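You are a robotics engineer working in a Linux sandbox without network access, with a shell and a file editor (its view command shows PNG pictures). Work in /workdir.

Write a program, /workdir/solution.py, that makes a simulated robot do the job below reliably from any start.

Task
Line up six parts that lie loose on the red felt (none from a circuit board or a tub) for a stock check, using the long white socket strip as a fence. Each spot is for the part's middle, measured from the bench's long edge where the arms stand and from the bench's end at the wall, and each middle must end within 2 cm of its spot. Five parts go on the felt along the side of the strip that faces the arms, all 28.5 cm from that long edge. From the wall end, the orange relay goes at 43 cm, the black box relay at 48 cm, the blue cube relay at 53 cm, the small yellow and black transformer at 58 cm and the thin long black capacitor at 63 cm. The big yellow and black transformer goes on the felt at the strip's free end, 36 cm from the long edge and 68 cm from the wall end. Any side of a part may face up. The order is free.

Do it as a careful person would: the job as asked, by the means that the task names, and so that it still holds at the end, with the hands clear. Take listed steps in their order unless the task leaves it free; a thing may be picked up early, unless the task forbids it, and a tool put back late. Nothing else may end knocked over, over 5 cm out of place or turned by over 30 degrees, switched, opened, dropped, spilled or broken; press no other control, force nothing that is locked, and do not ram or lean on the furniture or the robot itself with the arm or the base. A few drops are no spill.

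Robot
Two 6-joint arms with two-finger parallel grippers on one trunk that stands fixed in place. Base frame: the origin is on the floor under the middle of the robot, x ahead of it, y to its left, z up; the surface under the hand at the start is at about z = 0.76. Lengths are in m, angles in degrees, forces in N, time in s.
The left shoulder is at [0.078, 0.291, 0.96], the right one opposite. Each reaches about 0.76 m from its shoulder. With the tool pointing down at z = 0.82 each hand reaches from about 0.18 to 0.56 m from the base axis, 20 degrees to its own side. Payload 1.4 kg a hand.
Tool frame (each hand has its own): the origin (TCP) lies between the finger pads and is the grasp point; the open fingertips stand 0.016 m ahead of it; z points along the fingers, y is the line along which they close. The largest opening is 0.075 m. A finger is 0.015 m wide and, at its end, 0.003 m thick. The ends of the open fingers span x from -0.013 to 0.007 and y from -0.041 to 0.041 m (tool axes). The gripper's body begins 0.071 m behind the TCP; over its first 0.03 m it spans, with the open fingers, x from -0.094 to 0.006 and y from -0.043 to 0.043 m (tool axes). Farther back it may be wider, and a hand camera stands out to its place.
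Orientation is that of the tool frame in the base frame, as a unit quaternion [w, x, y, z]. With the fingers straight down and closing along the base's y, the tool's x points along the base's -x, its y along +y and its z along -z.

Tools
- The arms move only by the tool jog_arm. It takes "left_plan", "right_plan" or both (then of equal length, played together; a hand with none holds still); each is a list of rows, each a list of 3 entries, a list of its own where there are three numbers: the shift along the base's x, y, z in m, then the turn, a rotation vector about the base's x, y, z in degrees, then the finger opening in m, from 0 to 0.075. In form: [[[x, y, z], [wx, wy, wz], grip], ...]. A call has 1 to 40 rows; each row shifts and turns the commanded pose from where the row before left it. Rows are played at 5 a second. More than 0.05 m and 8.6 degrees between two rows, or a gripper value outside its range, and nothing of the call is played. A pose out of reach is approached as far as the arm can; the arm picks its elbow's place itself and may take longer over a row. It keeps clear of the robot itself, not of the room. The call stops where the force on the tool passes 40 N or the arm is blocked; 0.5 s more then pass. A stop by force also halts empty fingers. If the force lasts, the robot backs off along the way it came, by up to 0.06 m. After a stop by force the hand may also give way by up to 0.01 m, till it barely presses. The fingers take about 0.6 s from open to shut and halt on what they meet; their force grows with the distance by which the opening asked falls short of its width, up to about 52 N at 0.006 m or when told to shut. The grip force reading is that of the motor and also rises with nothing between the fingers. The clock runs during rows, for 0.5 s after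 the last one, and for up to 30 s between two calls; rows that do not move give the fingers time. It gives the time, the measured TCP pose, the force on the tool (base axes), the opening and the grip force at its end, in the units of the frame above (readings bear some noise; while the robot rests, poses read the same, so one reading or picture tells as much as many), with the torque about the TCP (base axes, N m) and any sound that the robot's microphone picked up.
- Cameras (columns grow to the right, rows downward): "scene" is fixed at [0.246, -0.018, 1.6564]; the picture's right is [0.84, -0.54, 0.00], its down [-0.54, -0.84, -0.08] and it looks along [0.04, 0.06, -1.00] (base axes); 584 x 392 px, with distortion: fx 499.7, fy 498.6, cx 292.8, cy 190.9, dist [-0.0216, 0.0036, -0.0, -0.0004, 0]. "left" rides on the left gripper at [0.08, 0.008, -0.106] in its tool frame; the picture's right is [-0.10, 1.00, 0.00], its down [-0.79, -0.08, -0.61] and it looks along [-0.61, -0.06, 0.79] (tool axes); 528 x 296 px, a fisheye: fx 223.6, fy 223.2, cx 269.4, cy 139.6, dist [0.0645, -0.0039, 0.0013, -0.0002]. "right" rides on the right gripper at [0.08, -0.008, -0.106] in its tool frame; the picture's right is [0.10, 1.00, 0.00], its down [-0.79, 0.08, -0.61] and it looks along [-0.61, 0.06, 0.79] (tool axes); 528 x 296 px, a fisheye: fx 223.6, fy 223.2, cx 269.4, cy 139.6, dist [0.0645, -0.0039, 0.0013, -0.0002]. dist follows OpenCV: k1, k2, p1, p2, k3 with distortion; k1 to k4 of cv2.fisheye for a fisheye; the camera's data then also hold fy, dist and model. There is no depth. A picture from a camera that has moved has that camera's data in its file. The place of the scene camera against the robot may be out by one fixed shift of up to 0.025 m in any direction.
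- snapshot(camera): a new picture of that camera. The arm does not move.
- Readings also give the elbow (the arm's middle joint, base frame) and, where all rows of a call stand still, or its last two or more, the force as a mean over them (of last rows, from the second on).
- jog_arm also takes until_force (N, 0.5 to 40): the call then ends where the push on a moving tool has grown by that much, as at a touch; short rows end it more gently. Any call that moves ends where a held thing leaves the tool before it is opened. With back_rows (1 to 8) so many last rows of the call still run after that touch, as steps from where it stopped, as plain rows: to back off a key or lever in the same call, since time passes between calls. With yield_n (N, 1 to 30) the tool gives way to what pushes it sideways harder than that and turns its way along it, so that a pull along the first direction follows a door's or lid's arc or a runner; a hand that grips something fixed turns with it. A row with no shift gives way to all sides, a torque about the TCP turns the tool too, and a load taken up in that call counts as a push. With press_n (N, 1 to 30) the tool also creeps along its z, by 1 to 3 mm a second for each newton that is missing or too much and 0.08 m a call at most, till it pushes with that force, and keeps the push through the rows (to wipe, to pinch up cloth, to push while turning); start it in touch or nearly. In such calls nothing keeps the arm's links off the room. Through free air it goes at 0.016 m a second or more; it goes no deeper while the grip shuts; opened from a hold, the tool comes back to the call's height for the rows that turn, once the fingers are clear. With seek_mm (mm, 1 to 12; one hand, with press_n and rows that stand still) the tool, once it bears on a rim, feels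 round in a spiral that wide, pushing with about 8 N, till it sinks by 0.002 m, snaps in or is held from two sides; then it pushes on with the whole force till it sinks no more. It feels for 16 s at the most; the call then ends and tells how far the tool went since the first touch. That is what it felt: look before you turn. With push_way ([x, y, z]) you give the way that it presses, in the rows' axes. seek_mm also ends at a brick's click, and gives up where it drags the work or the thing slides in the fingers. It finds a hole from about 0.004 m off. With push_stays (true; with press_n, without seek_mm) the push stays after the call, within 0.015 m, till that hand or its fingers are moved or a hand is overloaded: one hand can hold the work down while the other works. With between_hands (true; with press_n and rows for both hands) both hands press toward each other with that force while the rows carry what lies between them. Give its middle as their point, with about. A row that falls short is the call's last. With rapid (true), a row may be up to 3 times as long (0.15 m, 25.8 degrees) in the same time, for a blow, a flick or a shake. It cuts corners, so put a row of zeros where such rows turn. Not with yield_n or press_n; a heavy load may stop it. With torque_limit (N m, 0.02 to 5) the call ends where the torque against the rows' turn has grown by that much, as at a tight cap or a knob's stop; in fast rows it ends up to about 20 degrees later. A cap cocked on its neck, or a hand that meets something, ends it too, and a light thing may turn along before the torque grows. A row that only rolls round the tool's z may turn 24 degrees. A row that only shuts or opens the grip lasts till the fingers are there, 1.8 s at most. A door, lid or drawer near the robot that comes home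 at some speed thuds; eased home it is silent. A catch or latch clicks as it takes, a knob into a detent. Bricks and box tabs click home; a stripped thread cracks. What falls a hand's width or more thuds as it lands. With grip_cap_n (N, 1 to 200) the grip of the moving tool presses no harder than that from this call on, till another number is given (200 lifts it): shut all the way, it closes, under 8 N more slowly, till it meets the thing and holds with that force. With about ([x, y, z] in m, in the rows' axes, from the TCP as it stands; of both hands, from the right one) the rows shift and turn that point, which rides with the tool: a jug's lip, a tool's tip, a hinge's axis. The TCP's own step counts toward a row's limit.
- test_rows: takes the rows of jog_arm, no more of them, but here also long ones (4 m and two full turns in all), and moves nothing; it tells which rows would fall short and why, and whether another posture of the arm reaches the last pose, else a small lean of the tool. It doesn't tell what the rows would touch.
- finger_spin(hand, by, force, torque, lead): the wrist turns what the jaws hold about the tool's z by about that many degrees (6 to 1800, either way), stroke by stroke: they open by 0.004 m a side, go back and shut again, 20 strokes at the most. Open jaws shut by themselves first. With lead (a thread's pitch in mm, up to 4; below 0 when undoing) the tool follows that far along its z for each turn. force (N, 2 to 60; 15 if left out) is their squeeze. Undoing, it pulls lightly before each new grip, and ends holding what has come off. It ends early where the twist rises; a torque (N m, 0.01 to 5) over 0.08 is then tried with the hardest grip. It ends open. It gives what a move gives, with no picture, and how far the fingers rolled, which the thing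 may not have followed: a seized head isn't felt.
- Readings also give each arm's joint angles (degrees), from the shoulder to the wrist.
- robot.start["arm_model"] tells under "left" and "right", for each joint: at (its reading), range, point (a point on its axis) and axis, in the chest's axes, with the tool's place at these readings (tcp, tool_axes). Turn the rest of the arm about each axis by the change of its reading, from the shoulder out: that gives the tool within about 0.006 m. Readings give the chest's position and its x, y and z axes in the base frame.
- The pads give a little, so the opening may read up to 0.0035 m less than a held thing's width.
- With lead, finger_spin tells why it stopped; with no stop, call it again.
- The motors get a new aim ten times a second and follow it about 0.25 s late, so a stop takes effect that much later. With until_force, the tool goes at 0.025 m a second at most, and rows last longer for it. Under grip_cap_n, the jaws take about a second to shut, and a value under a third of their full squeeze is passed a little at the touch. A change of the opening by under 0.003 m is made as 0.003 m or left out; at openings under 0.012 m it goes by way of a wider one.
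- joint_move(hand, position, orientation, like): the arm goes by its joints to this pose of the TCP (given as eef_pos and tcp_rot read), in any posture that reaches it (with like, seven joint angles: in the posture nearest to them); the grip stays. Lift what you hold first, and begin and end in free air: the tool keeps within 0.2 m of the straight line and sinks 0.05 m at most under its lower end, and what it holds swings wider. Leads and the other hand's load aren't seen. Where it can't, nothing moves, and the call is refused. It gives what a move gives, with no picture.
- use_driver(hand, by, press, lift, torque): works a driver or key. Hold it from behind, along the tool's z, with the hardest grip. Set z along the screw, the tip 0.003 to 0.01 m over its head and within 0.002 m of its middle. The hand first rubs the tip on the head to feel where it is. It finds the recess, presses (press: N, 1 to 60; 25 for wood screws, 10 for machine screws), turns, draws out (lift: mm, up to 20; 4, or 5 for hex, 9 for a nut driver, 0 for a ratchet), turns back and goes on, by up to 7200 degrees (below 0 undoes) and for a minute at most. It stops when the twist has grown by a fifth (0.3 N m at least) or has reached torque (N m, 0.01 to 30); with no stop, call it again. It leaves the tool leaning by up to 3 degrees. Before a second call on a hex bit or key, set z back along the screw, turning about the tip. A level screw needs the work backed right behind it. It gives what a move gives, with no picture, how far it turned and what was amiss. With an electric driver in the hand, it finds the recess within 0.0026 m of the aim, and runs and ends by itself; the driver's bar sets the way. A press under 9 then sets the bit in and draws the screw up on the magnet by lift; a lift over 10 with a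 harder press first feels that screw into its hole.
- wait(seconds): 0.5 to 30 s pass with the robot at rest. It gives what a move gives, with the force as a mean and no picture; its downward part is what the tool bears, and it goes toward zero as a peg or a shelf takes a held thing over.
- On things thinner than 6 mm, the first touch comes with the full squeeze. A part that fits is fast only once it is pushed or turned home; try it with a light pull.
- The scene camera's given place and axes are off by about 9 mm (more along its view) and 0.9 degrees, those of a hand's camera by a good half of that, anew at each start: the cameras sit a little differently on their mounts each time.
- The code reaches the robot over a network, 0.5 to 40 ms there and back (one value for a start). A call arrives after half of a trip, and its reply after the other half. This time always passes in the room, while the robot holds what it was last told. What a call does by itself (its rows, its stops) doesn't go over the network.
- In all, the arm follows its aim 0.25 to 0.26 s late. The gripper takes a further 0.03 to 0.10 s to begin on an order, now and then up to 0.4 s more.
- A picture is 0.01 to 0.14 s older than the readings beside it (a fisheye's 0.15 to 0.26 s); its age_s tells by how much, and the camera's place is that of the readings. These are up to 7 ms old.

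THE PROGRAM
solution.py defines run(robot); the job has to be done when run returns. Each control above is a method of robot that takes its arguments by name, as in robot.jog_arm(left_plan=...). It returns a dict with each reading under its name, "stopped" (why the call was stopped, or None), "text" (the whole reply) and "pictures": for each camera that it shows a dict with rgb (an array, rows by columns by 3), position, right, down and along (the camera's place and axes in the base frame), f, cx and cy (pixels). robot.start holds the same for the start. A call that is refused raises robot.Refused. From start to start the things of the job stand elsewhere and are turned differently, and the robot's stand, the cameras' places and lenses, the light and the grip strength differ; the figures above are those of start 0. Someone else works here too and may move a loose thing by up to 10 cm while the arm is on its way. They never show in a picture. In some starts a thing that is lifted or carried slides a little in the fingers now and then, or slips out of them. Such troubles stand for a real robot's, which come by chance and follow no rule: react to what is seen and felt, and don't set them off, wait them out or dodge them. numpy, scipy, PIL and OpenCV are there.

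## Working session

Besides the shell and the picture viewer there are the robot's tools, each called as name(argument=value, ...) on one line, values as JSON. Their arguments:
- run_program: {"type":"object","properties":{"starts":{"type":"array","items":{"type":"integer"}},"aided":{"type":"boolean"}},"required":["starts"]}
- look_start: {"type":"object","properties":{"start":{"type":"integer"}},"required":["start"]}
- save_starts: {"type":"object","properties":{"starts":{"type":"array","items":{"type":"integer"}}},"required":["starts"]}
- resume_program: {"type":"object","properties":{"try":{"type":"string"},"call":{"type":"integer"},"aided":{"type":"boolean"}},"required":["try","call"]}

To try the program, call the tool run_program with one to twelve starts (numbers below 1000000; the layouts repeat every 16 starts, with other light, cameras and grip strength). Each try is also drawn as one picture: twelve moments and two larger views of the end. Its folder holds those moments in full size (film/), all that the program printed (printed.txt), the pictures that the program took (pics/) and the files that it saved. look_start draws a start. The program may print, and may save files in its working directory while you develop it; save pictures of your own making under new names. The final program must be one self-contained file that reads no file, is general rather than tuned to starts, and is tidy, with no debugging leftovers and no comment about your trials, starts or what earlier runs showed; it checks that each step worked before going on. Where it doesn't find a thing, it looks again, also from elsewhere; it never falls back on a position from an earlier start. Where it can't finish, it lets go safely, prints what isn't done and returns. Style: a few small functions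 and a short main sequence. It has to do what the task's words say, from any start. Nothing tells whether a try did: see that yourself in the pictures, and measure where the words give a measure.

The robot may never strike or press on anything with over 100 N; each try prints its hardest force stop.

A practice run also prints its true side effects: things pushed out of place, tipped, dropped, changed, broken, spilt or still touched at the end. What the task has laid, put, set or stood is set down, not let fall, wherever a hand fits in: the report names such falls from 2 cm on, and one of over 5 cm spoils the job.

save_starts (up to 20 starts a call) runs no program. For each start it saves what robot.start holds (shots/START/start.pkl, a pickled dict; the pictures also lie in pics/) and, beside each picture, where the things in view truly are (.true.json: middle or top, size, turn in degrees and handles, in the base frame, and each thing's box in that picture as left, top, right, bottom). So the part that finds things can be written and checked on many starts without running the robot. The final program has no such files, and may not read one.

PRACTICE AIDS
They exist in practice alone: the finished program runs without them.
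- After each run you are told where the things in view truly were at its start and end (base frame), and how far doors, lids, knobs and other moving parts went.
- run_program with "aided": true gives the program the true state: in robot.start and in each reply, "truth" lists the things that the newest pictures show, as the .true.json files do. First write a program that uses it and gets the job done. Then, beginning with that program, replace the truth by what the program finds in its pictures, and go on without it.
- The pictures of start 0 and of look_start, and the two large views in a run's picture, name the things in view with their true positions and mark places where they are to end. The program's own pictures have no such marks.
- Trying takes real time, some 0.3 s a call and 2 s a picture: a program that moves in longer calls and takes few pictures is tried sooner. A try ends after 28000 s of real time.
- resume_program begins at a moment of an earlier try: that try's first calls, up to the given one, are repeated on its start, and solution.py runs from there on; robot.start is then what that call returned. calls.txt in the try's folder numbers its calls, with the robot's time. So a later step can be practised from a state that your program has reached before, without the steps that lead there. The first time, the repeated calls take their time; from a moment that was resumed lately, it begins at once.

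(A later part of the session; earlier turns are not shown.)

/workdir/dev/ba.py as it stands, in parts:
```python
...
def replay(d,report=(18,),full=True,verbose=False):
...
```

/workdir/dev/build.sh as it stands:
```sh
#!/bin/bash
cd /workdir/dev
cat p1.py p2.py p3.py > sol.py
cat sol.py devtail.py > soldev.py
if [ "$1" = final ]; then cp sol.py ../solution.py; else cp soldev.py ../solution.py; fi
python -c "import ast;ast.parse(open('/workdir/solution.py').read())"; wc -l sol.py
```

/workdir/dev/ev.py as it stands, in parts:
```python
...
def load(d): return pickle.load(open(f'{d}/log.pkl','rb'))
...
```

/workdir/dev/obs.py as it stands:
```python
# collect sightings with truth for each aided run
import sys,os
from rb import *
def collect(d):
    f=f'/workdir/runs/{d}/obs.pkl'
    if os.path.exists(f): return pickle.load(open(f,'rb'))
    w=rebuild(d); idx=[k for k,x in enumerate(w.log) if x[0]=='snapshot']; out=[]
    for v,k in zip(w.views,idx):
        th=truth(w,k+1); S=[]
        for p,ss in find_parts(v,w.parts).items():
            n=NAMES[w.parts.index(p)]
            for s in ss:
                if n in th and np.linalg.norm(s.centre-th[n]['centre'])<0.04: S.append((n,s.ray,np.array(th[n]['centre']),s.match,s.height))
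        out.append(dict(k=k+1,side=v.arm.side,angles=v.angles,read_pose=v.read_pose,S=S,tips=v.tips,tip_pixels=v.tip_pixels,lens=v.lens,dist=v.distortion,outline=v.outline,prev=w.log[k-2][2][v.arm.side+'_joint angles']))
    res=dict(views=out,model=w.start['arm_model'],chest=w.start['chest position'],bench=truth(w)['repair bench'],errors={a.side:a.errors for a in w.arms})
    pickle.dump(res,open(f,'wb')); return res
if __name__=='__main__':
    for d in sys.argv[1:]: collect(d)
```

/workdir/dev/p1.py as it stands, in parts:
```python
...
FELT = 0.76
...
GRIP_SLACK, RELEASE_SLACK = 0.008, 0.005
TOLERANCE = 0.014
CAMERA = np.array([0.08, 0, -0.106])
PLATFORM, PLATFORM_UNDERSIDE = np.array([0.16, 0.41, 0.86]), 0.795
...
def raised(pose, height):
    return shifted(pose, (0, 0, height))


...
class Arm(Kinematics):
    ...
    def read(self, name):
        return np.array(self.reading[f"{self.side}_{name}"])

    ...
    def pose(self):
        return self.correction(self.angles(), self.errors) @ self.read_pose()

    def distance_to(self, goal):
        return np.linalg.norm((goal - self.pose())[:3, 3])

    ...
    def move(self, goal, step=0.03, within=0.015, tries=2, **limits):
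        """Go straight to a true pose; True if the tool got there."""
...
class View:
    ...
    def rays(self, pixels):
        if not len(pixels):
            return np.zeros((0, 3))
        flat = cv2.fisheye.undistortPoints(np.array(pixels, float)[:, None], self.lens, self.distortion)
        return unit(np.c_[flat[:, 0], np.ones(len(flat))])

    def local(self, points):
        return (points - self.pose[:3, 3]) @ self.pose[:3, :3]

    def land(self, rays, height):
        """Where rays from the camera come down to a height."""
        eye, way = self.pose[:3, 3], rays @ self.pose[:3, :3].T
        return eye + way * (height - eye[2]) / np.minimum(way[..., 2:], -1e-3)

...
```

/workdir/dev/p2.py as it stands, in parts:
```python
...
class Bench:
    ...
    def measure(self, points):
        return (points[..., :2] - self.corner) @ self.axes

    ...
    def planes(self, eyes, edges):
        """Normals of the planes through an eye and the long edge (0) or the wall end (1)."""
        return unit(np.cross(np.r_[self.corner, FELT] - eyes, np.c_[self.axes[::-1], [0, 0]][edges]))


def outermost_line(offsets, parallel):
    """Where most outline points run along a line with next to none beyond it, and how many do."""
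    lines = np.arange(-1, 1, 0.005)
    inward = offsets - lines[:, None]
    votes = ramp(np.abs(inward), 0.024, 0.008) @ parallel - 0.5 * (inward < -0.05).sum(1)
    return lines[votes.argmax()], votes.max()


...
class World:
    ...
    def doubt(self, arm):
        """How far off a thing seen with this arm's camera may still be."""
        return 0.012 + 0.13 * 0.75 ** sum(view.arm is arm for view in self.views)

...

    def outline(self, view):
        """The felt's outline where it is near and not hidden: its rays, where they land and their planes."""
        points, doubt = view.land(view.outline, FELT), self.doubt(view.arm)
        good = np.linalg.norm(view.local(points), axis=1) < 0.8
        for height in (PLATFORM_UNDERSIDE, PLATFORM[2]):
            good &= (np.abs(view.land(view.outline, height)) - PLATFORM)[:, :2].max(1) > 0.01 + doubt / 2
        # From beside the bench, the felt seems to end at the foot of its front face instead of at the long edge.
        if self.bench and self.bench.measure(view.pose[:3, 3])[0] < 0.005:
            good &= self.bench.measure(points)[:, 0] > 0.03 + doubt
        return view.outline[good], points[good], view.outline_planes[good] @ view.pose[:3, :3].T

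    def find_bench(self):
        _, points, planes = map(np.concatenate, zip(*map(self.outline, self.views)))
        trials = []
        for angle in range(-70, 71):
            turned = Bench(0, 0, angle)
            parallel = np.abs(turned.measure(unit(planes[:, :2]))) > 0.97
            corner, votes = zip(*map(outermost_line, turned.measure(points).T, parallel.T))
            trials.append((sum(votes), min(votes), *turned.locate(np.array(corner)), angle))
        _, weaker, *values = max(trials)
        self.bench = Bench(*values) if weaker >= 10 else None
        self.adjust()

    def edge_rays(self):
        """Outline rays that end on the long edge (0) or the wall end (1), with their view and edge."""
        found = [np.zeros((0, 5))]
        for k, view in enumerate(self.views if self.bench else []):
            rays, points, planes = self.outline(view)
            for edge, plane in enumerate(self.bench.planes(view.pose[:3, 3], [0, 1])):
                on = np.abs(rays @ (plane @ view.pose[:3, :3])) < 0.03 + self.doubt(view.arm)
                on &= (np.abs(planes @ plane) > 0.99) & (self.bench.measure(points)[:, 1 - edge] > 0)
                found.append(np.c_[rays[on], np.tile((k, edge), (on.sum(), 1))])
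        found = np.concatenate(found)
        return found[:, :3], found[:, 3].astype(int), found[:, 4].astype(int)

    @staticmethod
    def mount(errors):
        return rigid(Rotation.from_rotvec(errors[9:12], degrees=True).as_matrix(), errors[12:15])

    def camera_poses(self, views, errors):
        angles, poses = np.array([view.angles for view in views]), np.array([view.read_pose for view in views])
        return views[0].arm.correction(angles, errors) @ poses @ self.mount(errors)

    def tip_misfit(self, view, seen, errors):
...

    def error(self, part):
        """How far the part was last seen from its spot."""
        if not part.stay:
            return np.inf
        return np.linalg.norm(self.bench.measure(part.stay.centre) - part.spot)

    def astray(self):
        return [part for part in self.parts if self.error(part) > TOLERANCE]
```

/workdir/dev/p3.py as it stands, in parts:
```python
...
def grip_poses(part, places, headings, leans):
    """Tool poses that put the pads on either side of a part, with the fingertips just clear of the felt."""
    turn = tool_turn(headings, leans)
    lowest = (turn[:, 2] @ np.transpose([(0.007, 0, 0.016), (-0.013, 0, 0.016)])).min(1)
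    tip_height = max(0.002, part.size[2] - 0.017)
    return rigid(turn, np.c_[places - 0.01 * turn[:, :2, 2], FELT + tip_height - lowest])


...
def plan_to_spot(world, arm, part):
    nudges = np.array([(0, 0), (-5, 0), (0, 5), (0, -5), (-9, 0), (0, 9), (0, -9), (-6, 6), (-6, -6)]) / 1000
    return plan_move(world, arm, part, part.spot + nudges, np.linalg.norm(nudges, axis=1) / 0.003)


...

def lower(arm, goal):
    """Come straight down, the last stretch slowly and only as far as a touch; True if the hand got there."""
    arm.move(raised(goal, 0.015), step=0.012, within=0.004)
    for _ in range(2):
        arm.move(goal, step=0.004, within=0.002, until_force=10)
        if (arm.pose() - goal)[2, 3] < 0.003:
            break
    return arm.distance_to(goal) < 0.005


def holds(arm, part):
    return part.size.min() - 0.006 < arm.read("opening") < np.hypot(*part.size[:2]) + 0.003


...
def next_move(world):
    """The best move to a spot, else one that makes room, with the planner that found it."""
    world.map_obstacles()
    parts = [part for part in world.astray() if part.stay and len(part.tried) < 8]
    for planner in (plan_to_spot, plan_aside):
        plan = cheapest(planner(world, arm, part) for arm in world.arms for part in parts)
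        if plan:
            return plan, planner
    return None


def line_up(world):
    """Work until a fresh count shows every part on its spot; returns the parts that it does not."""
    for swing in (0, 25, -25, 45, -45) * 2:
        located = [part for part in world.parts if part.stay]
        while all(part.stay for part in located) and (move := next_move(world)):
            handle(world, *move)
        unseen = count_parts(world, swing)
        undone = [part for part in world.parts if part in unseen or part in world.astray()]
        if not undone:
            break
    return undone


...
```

```bash
cd /workdir/dev; export OMP_NUM_THREADS=1 OPENBLAS_NUM_THREADS=1; python - <<'EOF'
s=open('p2.py').read()
old=s[s.index("    def outline(self"):s.index("    def find_bench")]
s=s.replace(old,'''    def outline(self, view):
        """The near part of the felt's outline: its rays, where they land and their planes."""
        points = view.land(view.outline, FELT)
        good = np.linalg.norm(view.local(points), axis=1) < 0.8
        # From beside the bench, the felt seems to end at the foot of its front face instead of at the long edge.
        if self.bench and self.bench.measure(view.pose[:3, 3])[0] < 0.005:
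            good &= self.bench.measure(points)[:, 0] > 0.03 + self.doubt(view.arm)
        return view.outline[good], points[good], view.outline_planes[good] @ view.pose[:3, :3].T

''')
old=s[s.index("    def edge_rays(self"):s.index("    @staticmethod")]
s=s.replace(old,'''    def edge_rays(self):
        """Outline rays that end on the long edge (0) or the wall end (1), with their view and edge."""
        found = [np.zeros((0, 5))]
        for k, view in enumerate(self.views if self.bench else []):
            (rays, points, planes), doubt = self.outline(view), self.doubt(view.arm)
            past_platform = np.min([(np.abs(view.land(rays, height)) - PLATFORM)[:, :2].max(1)
                                    for height in (PLATFORM_UNDERSIDE, PLATFORM[2])], 0) > 0.01 + doubt / 2
            for edge, plane in enumerate(self.bench.planes(view.pose[:3, 3], [0, 1])):
                on = past_platform & (np.abs(rays @ (plane @ view.pose[:3, :3])) < 0.03 + doubt)
                on &= (np.abs(planes @ plane) > 0.99) & (self.bench.measure(points)[:, 1 - edge] > 0)
                found.append(np.c_[rays[on], np.tile((k, edge), (on.sum(), 1))])
        found = np.concatenate(found)
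        return found[:, :3], found[:, 3].astype(int), found[:, 4].astype(int)

''')
open('p2.py','w').write(s)
EOF
./build.sh
cat > x3.py <<'EOF'
from ba2 import *
C=pickle.load(open('C05.pkl','rb')); ba.collect=lambda d:C[d]
def fb(w,old=World.find_bench):
    V=[]; ol=sol.outermost_line
    def o(a,b): r=ol(a,b); V.append(r[1]); return r
    sol.outermost_line=o; old(w); sol.outermost_line=ol; V=np.reshape(V,(-1,2)); k=V.sum(1).argmax(); far=np.abs(np.arange(141)-k)>8
    print('   find_bench',len(w.views),'angle',k-70,V[k],'next',V[far].sum(1).max().round(),w.bench and np.bincount(w.edge_rays()[2],minlength=2))
World.find_bench=fb
for d in ba.RUNS: ba.replay(d)
EOF
python x3.py 2>&1 | cut -c1-80
```

```text
911 sol.py
   find_bench 6 angle 0 [103.3  15.9] next 34.0 [ 5 19]
   find_bench 18 angle 0 [265.6  82. ] next 95.0 [22 84]
start15 18 uv err [ 0.9 -0.4] sd [1.5 1. ] ang -0.21 | z,mount L [ 2.1 -3.5 -3.4
start15 64 uv err [-0.5  6. ] sd [1.  0.7] ang -0.23 | z,mount L [ 0.7 -2.1 -3.7
   find_bench 6 angle -1 [98.  9.] next 27.0 None
   find_bench 18 angle -1 [266.   59.3] next 121.0 [255  60]
start9 18 uv err [0.1 4. ] sd [0.6 0.6] ang -0.53 | z,mount L [ 3.9 -1.  -0.5  1
start9 39 uv err [1.6 8.2] sd [1.4 1.4] ang -0.23 | z,mount L [ 3.8 -1.  -0.5  0
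   find_bench 6 angle -1 [112.7  27. ] next 34.0 [75 27]
   find_bench 18 angle 0 [265.5 115.8] next 123.0 [265 116]
start3 18 uv err [-0.8 -1.4] sd [0.9 1.2] ang -0.13 | z,mount L [ 2.6 -0.9 -8.2 
start3 34 uv err [ 0.9 -0.6] sd [0.8 1.5] ang -0.04 | z,mount L [ 1.1 -1.  -8.4 
   find_bench 6 angle -45 [142.3  37. ] next 142.0 [31 27]
   find_bench 18 angle -45 [113. 116.] next 132.0 [113 116]
start7 18 uv err [-0.3 -2.3] sd [1.1 1.4] ang 0.06 | z,mount L [ 3.2 -0.5 -1.2 -
start7 41 uv err [ 0.5 -2.6] sd [0.8 0.4] ang -0.13 | z,mount L [ 3.8 -0.3 -1.1 
   find_bench 6 angle -46 [117.7  70. ] next 118.0 [43 80]
   find_bench 18 angle -46 [201. 181.] next 201.0 [199 181]
start13 18 uv err [-2.4 -1.8] sd [1.1 0.3] ang -0.44 | z,mount L [-2.3 -0.3 -2.6
start13 33 uv err [-0.3  1.4] sd [1.  0.6] ang -0.09 | z,mount L [-2.1  0.6 -2.5
   find_bench 6 angle 46 [156.2   1. ] next 83.0 None
   find_bench 12 angle 46 [299.7  10.8] next 138.0 [119  11]
   find_bench 24 angle 44 [175.  39.] next 189.0 [175  39]
start8 24 uv err [-2.6 -5.9] sd [1.1 0.7] ang -0.93 | z,mount L [ 0.5  1.5 -6.3 
start8 30 uv err [-2.5  2.8] sd [1.2 0.4] ang -0.83 | z,mount L [ 1.4  1.5 -6.6 
   find_bench 6 angle -1 [104.9  16.9] next 30.0 [ 5 21]
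   find_bench 18 angle -1 [272.5 102. ] next 117.0 [ 22 102]
start15 18 uv err [1.8 1. ] sd [1.5 0.9] ang -0.50 | z,mount L [ 2.3 -3.7 -3.3 1
start15 24 uv err [0.7 6.9] sd [1.3 1. ] ang -0.30 | z,mount L [ 3.3 -3.6 -3.4 1
   find_bench 6 angle -45 [115.4  82.6] next 115.0 [39 81]
   find_bench 18 angle -45 [193. 180.] next 193.0 [192 180]
start13 18 uv err [-2.4 -1.3] sd [1.1 0.4] ang -0.22 | z,mount L [-2.2 -0.2 -2.7
start13 24 uv err [-1.6 -3.3] sd [1.4 0.7] ang -0.07 | z,mount L [-3.6  0.9 -2.8
   find_bench 6 angle -2 [114.  21.] next 38.0 [114  21]
   find_bench 18 angle -1 [283.  84.] next 128.0 [283  84]
start2 18 uv err [ 0.3 -1.5] sd [0.5 0.5] ang -0.52 | z,mount L [ 1.6 -6.2 -5.7 
start2 24 uv err [0.5 1.7] sd [0.5 0.5] ang -0.35 | z,mount L [ 2.4 -6.1 -5.7 -1
   find_bench 6 angle 0 [109.  22.] next 36.0 [61 24]
   find_bench 18 angle 0 [257.  91.] next 106.0 [257  91]
start10 18 uv err [-1.1  0.8] sd [1. 1.] ang 0.06 | z,mount L [ 3.   0.6 -1.6  5
start10 24 uv err [-0.6 -3.2] sd [1.2 0.9] ang 0.13 | z,mount L [ 0.9  0.6 -1.8 
```

```bash
cd /workdir/dev; grep -h STOPPED ../runs/00[678]*/events.txt | cut -c1-200 | head -20; grep -h -B3 "> lower" ../runs/007_start9/events.txt | cut -c1-170 | head -40
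```

```text
[ 79 t 124.8]         STOPPED jog_arm stopped in row 2 (right hand): the force on the tool changed by as much as was asked; the commanded pose now lies on the row's line, as far along as the tool got 
[102 t 165.6]         STOPPED jog_arm stopped in row 2 (right hand): the force on the tool changed by as much as was asked; the commanded pose now lies on the row's line, as far along as the tool got 
[174 t 286.1]         STOPPED jog_arm stopped in row 3 (right hand): the force on the tool changed by as much as was asked; the commanded pose now lies on the row's line, as far along as the tool got 
[224 t 363.8]         STOPPED jog_arm stopped in row 4 (right hand): the force on the tool changed by as much as was asked; the commanded pose now lies on the row's line, as far along as the tool got 
[ 66 t 110.5]     lower left [403, 180, 779] [-95, 20, 0]
[ 67 t 111.6]       * move left [403, 180, 791] [-95, 20, 0] ok=True miss [-1.  -1.1  0.3] rot 0.2 F [2.2 0.6 0.9] open 32.9
[ 69 t 114.0]       * move left [403, 180, 779] [-95, 20, 0] ok=True miss [-0.4  0.4 -0.7] rot 0.4 F [-3.   0.1  2. ] open 32.9
[ 69 t 114.0]     -> lower True
--
[ 74 t 123.6]     lower left [522, 149, 779] [0, 20, 0]
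[ 75 t 125.0]       * move left [522, 149, 791] [0, 20, 0] ok=True miss [ 1.9 -0.6  2.2] rot 0.5 F [0.5 0.3 0.5] open 16.1
[ 76 t 126.5]       * move left [522, 149, 779] [0, 20, 0] ok=True miss [-0.2 -0.3  0.3] rot 0.2 F [0.7 0.1 1.4] open 16.1
[ 76 t 126.5]     -> lower True
--
[ 89 t 150.5]     lower left [450, 173, 779] [-50, 20, 0]
[ 91 t 152.8]       * move left [450, 173, 791] [-50, 20, 0] ok=True miss [ 0.2 -0.1 -0.2] rot 0.4 F [0.1 0.  0.7] open 29.9
[ 92 t 154.1]       * move left [450, 173, 779] [-50, 20, 0] ok=True miss [-0.7  0.3  0.5] rot 0.2 F [-2.2  0.9  2.4] open 29.9
[ 92 t 154.1]     -> lower True
--
[ 97 t 162.3]     * move left [522, 100, 815] [0, 20, 0] ok=True miss [ 0.2 -0.2  1.7] rot 0.6 F [-2.2  2.4  0.1] open 15.4
[ 97 t 162.3]     lower left [522, 100, 779] [0, 20, 0]
[100 t 165.5]       * move left [522, 100, 791] [0, 20, 0] ok=False miss [-0.7  0.6 -3.7] rot 0.2 F [ 2.2 -1.7 -0.1] open 15.4
[100 t 165.5]     -> lower False
--
[112 t 187.3]     lower left [257, 254, 780] [-60, 15, 0]
[113 t 188.7]       * move left [257, 254, 792] [-60, 15, 0] ok=True miss [-1.3  0.1 -0.1] rot 0.6 F [0.6 0.4 2.2] open 45.1
[114 t 190.2]       * move left [257, 254, 780] [-60, 15, 0] ok=True miss [-0.2  0.3 -0. ] rot 0.1 F [0.7 0.7 2.1] open 45.1
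[114 t 190.2]     -> lower True
--
[117 t 197.7]     lower left [524, 252, 780] [0, 15, 0]
[119 t 200.0]       * move left [524, 252, 792] [0, 15, 0] ok=True miss [-1.1  0.6 -1.5] rot 0.3 F [ 1.3 -0.3  0.8] open 28.5
[122 t 203.1]       * move left [524, 252, 780] [0, 15, 0] ok=True miss [-1.  -0.2 -0.9] rot 0.5 F [-3.8 -0.5  0. ] open 28.5
[122 t 203.1]     -> lower True
--
[135 t 226.7]     lower left [401, 67, 779] [-90, 20, 0]
[136 t 227.8]       * move left [401, 67, 791] [-90, 20, 0] ok=True miss [ 0.  -1.2  0.7] rot 0.4 F [0.5 0.6 2.2] open 29.7
[137 t 229.3]       * move left [401, 67, 779] [-90, 20, 0] ok=True miss [-0.5 -0.7  1.1] rot 0.5 F [-0.7  1.   2.7] open 29.7
[137 t 229.3]     -> lower True
--
[142 t 238.8]     lower left [522, 51, 779] [0, 20, 0]
[143 t 240.1]       * move left [522, 51, 791] [0, 20, 0] ok=True miss [0.8 0.5 0.3] rot 0.3 F [-3.2  2.   2.2] open 11.3
[146 t 243.4]       * move left [522, 51, 779] [0, 20, 0] ok=False miss [ 1.2 -0.2  1.3] rot 0.4 F [ 1.8 -1.9  2. ] open 11.3
[146 t 243.4]     -> lower True
--
```

```bash
cd /workdir/dev; export OMP_NUM_THREADS=1 OPENBLAS_NUM_THREADS=1; python - <<'EOF'
s=open('p1.py').read()
s=s.replace("TOLERANCE = 0.014\n","TOLERANCE, MEASURING_ERROR = 0.02, np.array([0.003, 0.007])\n")
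open('p1.py','w').write(s)
s=open('p2.py').read()
s=s.replace("np.linalg.norm(view.local(points), axis=1) < 0.8","np.linalg.norm(view.local(points), axis=1) < 1")
s=s.replace("trials.append((sum(votes), min(votes)","trials.append((np.sqrt(votes).sum(), min(votes)")
s=s.replace("    return lines[votes.argmax()], votes.max()","    return lines[votes.argmax()], max(votes.max(), 0)")
old=s[s.index("    def error(self, part)"):]
s=s.replace(old,'''    def on_spot(self, part):
        return bool(part.stay) and np.linalg.norm(
            np.abs(self.bench.measure(part.stay.centre) - part.spot) + MEASURING_ERROR) < TOLERANCE
''')
open('p2.py','w').write(s)
s=open('p3.py').read()
s=s.replace("max(0.002, part.size[2] - 0.017)","max(0.003, part.size[2] - 0.017)")
s=s.replace("(0, 5), (0, -5), (-9, 0), (0, 9), (0, -9), (-6, 6), (-6, -6)","(0, 4), (0, -4), (-9, 0), (0, 8), (0, -8), (-6, 5), (-6, -5)")
old=s[s.index("def lower("):s.index("def holds(")]
s=s.replace(old,'''def lower(arm, goal):
    """Come straight down, the last stretch slowly and only as far as a touch; True if the hand got there."""
    arm.move(raised(goal, 0.015), step=0.012, within=0.004)
    for _ in range(2):
        if arm.move(goal, step=0.004, within=0.002, tries=1, until_force=12):
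            break
    return arm.distance_to(goal) < 0.0065


''')
s=s.replace("[part for part in world.astray() if part.stay and len(part.tried) < 8]","[part for part in world.parts if part.stay and not world.on_spot(part) and len(part.tried) < 8]")
s=s.replace("if part in unseen or part in world.astray()]","if part in unseen or not world.on_spot(part)]")
open('p3.py','w').write(s)
EOF
./build.sh; python x3.py 2>&1 | cut -c1-80
```

```text
905 sol.py
   find_bench 6 angle -1 [110.   20.2] next 34.0 [10 24]
   find_bench 18 angle 0 [268.6 125. ] next 117.0 [ 27 127]
start15 18 uv err [1.  0.7] sd [1.5 1. ] ang -0.21 | z,mount L [ 2.2 -3.5 -3.4 1
start15 64 uv err [-0.4  5.5] sd [1.1 0.7] ang -0.27 | z,mount L [ 0.7 -2.2 -3.7
   find_bench 6 angle -1 [98.  14.7] next 32.0 [98 15]
   find_bench 18 angle -1 [255. 103.] next 129.0 [255 103]
start9 18 uv err [0.  2.5] sd [0.6 0.6] ang -0.53 | z,mount L [ 3.6 -1.  -0.5  1
start9 39 uv err [1.7 6.7] sd [1.2 1.4] ang -0.22 | z,mount L [ 3.7 -1.  -0.5  0
   find_bench 6 angle -1 [116.7  32.8] next 38.0 [65 34]
   find_bench 18 angle 0 [270.4 133.8] next 108.0 [270 134]
start3 18 uv err [-0.8 -1.6] sd [0.9 1.2] ang -0.14 | z,mount L [ 2.6 -0.9 -8.2 
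start3 34 uv err [ 0.9 -1.4] sd [0.7 1.5] ang -0.07 | z,mount L [ 1.  -1.  -8.4 
   find_bench 6 angle -44 [141.9  51.4] next 142.0 [31 48]
   find_bench 18 angle -45 [113.  152.7] next 135.0 [113 153]
start7 18 uv err [-0.6 -2.5] sd [1.1 1.3] ang 0.03 | z,mount L [ 2.9 -0.5 -1.2 -
start7 41 uv err [ 0.4 -5.1] sd [0.8 0.4] ang -0.21 | z,mount L [ 3.3 -0.3 -1.2 
   find_bench 6 angle -46 [117.7  72. ] next 118.0 [43 82]
   find_bench 18 angle -46 [201. 197.] next 201.0 [199 197]
start13 18 uv err [-2.5 -1.9] sd [1.1 0.3] ang -0.45 | z,mount L [-2.4 -0.3 -2.6
start13 33 uv err [-0.3  1.3] sd [1.  0.7] ang -0.13 | z,mount L [-2.3  0.6 -2.6
   find_bench 6 angle 46 [158.9   9. ] next 84.0 None
   find_bench 12 angle 46 [306.4  16. ] next 132.0 [129  21]
   find_bench 24 angle -46 [ 54.  200.3] next 238.0 [ 54 237]
start8 24 uv err [431.6   1.2] sd [ 74.  130.2] ang -90.97 | z,mount L [ 2.5  1.
start8 30 uv err [430.1   4.4] sd [ 73.7 130.1] ang -90.85 | z,mount L [ 2.4  1.
   find_bench 6 angle -1 [110.9  23.5] next 33.0 [10 27]
   find_bench 18 angle -1 [279.4 130. ] next 113.0 [ 27 130]
start15 18 uv err [1.8 1.1] sd [1.5 0.9] ang -0.50 | z,mount L [ 2.3 -3.7 -3.3 1
start15 24 uv err [0.4 6.4] sd [1.4 1. ] ang -0.31 | z,mount L [ 3.2 -3.6 -3.4 1
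   find_bench 6 angle -45 [115.4  85.6] next 115.0 [39 84]
   find_bench 18 angle -45 [193. 198.] next 193.0 [192 199]
start13 18 uv err [-2.4 -1.2] sd [1.1 0.4] ang -0.23 | z,mount L [-2.3 -0.2 -2.7
start13 24 uv err [-1.6 -3.2] sd [1.4 0.7] ang -0.07 | z,mount L [-3.7  0.9 -2.8
   find_bench 6 angle -2 [118.  25.] next 35.0 [118  29]
   find_bench 18 angle -1 [287.  117.9] next 124.0 [287 118]
start2 18 uv err [ 0.2 -1.9] sd [0.5 0.5] ang -0.50 | z,mount L [ 1.5 -6.2 -5.7 
start2 24 uv err [0.4 1.1] sd [0.5 0.5] ang -0.33 | z,mount L [ 2.1 -6.1 -5.7 -1
   find_bench 6 angle 0 [113.   28.7] next 40.0 [46 28]
   find_bench 18 angle 0 [263.  120.6] next 97.0 [263 121]
start10 18 uv err [-1.2 -0.3] sd [1.1 1. ] ang 0.05 | z,mount L [ 2.7  0.6 -1.6 
start10 24 uv err [-0.8 -3.3] sd [1.2 0.9] ang 0.12 | z,mount L [ 0.9  0.6 -1.8 
```

```bash
cd /workdir/dev; export OMP_NUM_THREADS=1 OPENBLAS_NUM_THREADS=1; python - <<'EOF'
s=open('p2.py').read()
s=s.replace('''def outermost_line(offsets, parallel):
    """Where most outline points run along a line with next to none beyond it, and how many do."""
    lines = np.arange(-1, 1, 0.005)
''','''def outermost_line(lines, offsets, parallel):
    """The line that most outline points run along with next to none beyond it, and how many do."""
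''')
s=s.replace('''        trials = []
        for angle in range(-70, 71):''','''        # The robot stands outside the long edge and inside the wall.
        lines, trials = np.arange(0, 1.2, 0.005) * [[1], [-1]], []
        for angle in range(-70, 71):''')
s=s.replace("map(outermost_line, turned.measure","map(outermost_line, lines, turned.measure")
s=s.replace("trials.append((np.sqrt(votes).sum(), min(votes)","trials.append((sum(votes), min(votes)").replace("max(votes.max(), 0)","votes.max()")
open('p2.py','w').write(s)
s=open('x3.py').read()
s=s.replace("def o(a,b): r=ol(a,b)","def o(*a): r=ol(*a)")
open('x3.py','w').write(s)
EOF
./build.sh; python x3.py 2>&1 | cut -c1-80
```

```text
905 sol.py
   find_bench 6 angle -1 [110.   20.2] next 34.0 [10 24]
   find_bench 18 angle 0 [268.6 125. ] next 117.0 [ 27 127]
start15 18 uv err [1.  0.7] sd [1.5 1. ] ang -0.21 | z,mount L [ 2.2 -3.5 -3.4 1
start15 64 uv err [-0.4  5.5] sd [1.1 0.7] ang -0.27 | z,mount L [ 0.7 -2.2 -3.7
   find_bench 6 angle -1 [98.  14.7] next 32.0 [98 15]
   find_bench 18 angle -1 [255. 103.] next 129.0 [255 103]
start9 18 uv err [0.  2.5] sd [0.6 0.6] ang -0.53 | z,mount L [ 3.6 -1.  -0.5  1
start9 39 uv err [1.7 6.7] sd [1.2 1.4] ang -0.22 | z,mount L [ 3.7 -1.  -0.5  0
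   find_bench 6 angle -1 [116.7  32.8] next 38.0 [65 34]
   find_bench 18 angle 0 [270.4 133.8] next 108.0 [270 134]
start3 18 uv err [-0.8 -1.6] sd [0.9 1.2] ang -0.14 | z,mount L [ 2.6 -0.9 -8.2 
start3 34 uv err [ 0.9 -1.4] sd [0.7 1.5] ang -0.07 | z,mount L [ 1.  -1.  -8.4 
   find_bench 6 angle -44 [141.9  51.4] next 99.0 [31 48]
   find_bench 18 angle -45 [113.  152.7] next 135.0 [113 153]
start7 18 uv err [-0.6 -2.5] sd [1.1 1.3] ang 0.03 | z,mount L [ 2.9 -0.5 -1.2 -
start7 41 uv err [ 0.4 -5.1] sd [0.8 0.4] ang -0.21 | z,mount L [ 3.3 -0.3 -1.2 
   find_bench 6 angle -46 [117.7  72. ] next 106.0 [43 82]
   find_bench 18 angle -46 [201. 197.] next 183.0 [199 197]
start13 18 uv err [-2.5 -1.9] sd [1.1 0.3] ang -0.45 | z,mount L [-2.4 -0.3 -2.6
start13 33 uv err [-0.3  1.3] sd [1.  0.7] ang -0.13 | z,mount L [-2.3  0.6 -2.6
   find_bench 6 angle 46 [158.9   9. ] next 84.0 None
   find_bench 12 angle 46 [306.4  16. ] next 132.0 [129  21]
   find_bench 24 angle 44 [184.  54.] next 84.0 [184  54]
start8 24 uv err [-2.7 -5.6] sd [1.1 0.6] ang -0.91 | z,mount L [ 0.5  1.5 -6.3 
start8 30 uv err [-2.4  3. ] sd [1.2 0.4] ang -0.82 | z,mount L [ 1.5  1.5 -6.5 
   find_bench 6 angle -1 [110.9  23.5] next 33.0 [10 27]
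   find_bench 18 angle -1 [279.4 130. ] next 113.0 [ 27 130]
start15 18 uv err [1.8 1.1] sd [1.5 0.9] ang -0.50 | z,mount L [ 2.3 -3.7 -3.3 1
start15 24 uv err [0.4 6.4] sd [1.4 1. ] ang -0.31 | z,mount L [ 3.2 -3.6 -3.4 1
   find_bench 6 angle -45 [115.4  85.6] next 105.0 [39 84]
   find_bench 18 angle -45 [193. 198.] next 168.0 [192 199]
start13 18 uv err [-2.4 -1.2] sd [1.1 0.4] ang -0.23 | z,mount L [-2.3 -0.2 -2.7
start13 24 uv err [-1.6 -3.2] sd [1.4 0.7] ang -0.07 | z,mount L [-3.7  0.9 -2.8
   find_bench 6 angle -2 [118.  25.] next 35.0 [118  29]
   find_bench 18 angle -1 [287.  117.9] next 124.0 [287 118]
start2 18 uv err [ 0.2 -1.9] sd [0.5 0.5] ang -0.50 | z,mount L [ 1.5 -6.2 -5.7 
start2 24 uv err [0.4 1.1] sd [0.5 0.5] ang -0.33 | z,mount L [ 2.1 -6.1 -5.7 -1
   find_bench 6 angle 0 [113.   28.7] next 40.0 [46 28]
   find_bench 18 angle 0 [263.  120.6] next 97.0 [263 121]
start10 18 uv err [-1.2 -0.3] sd [1.1 1. ] ang 0.05 | z,mount L [ 2.7  0.6 -1.6 
start10 24 uv err [-0.8 -3.3] sd [1.2 0.9] ang 0.12 | z,mount L [ 0.9  0.6 -1.8 
```

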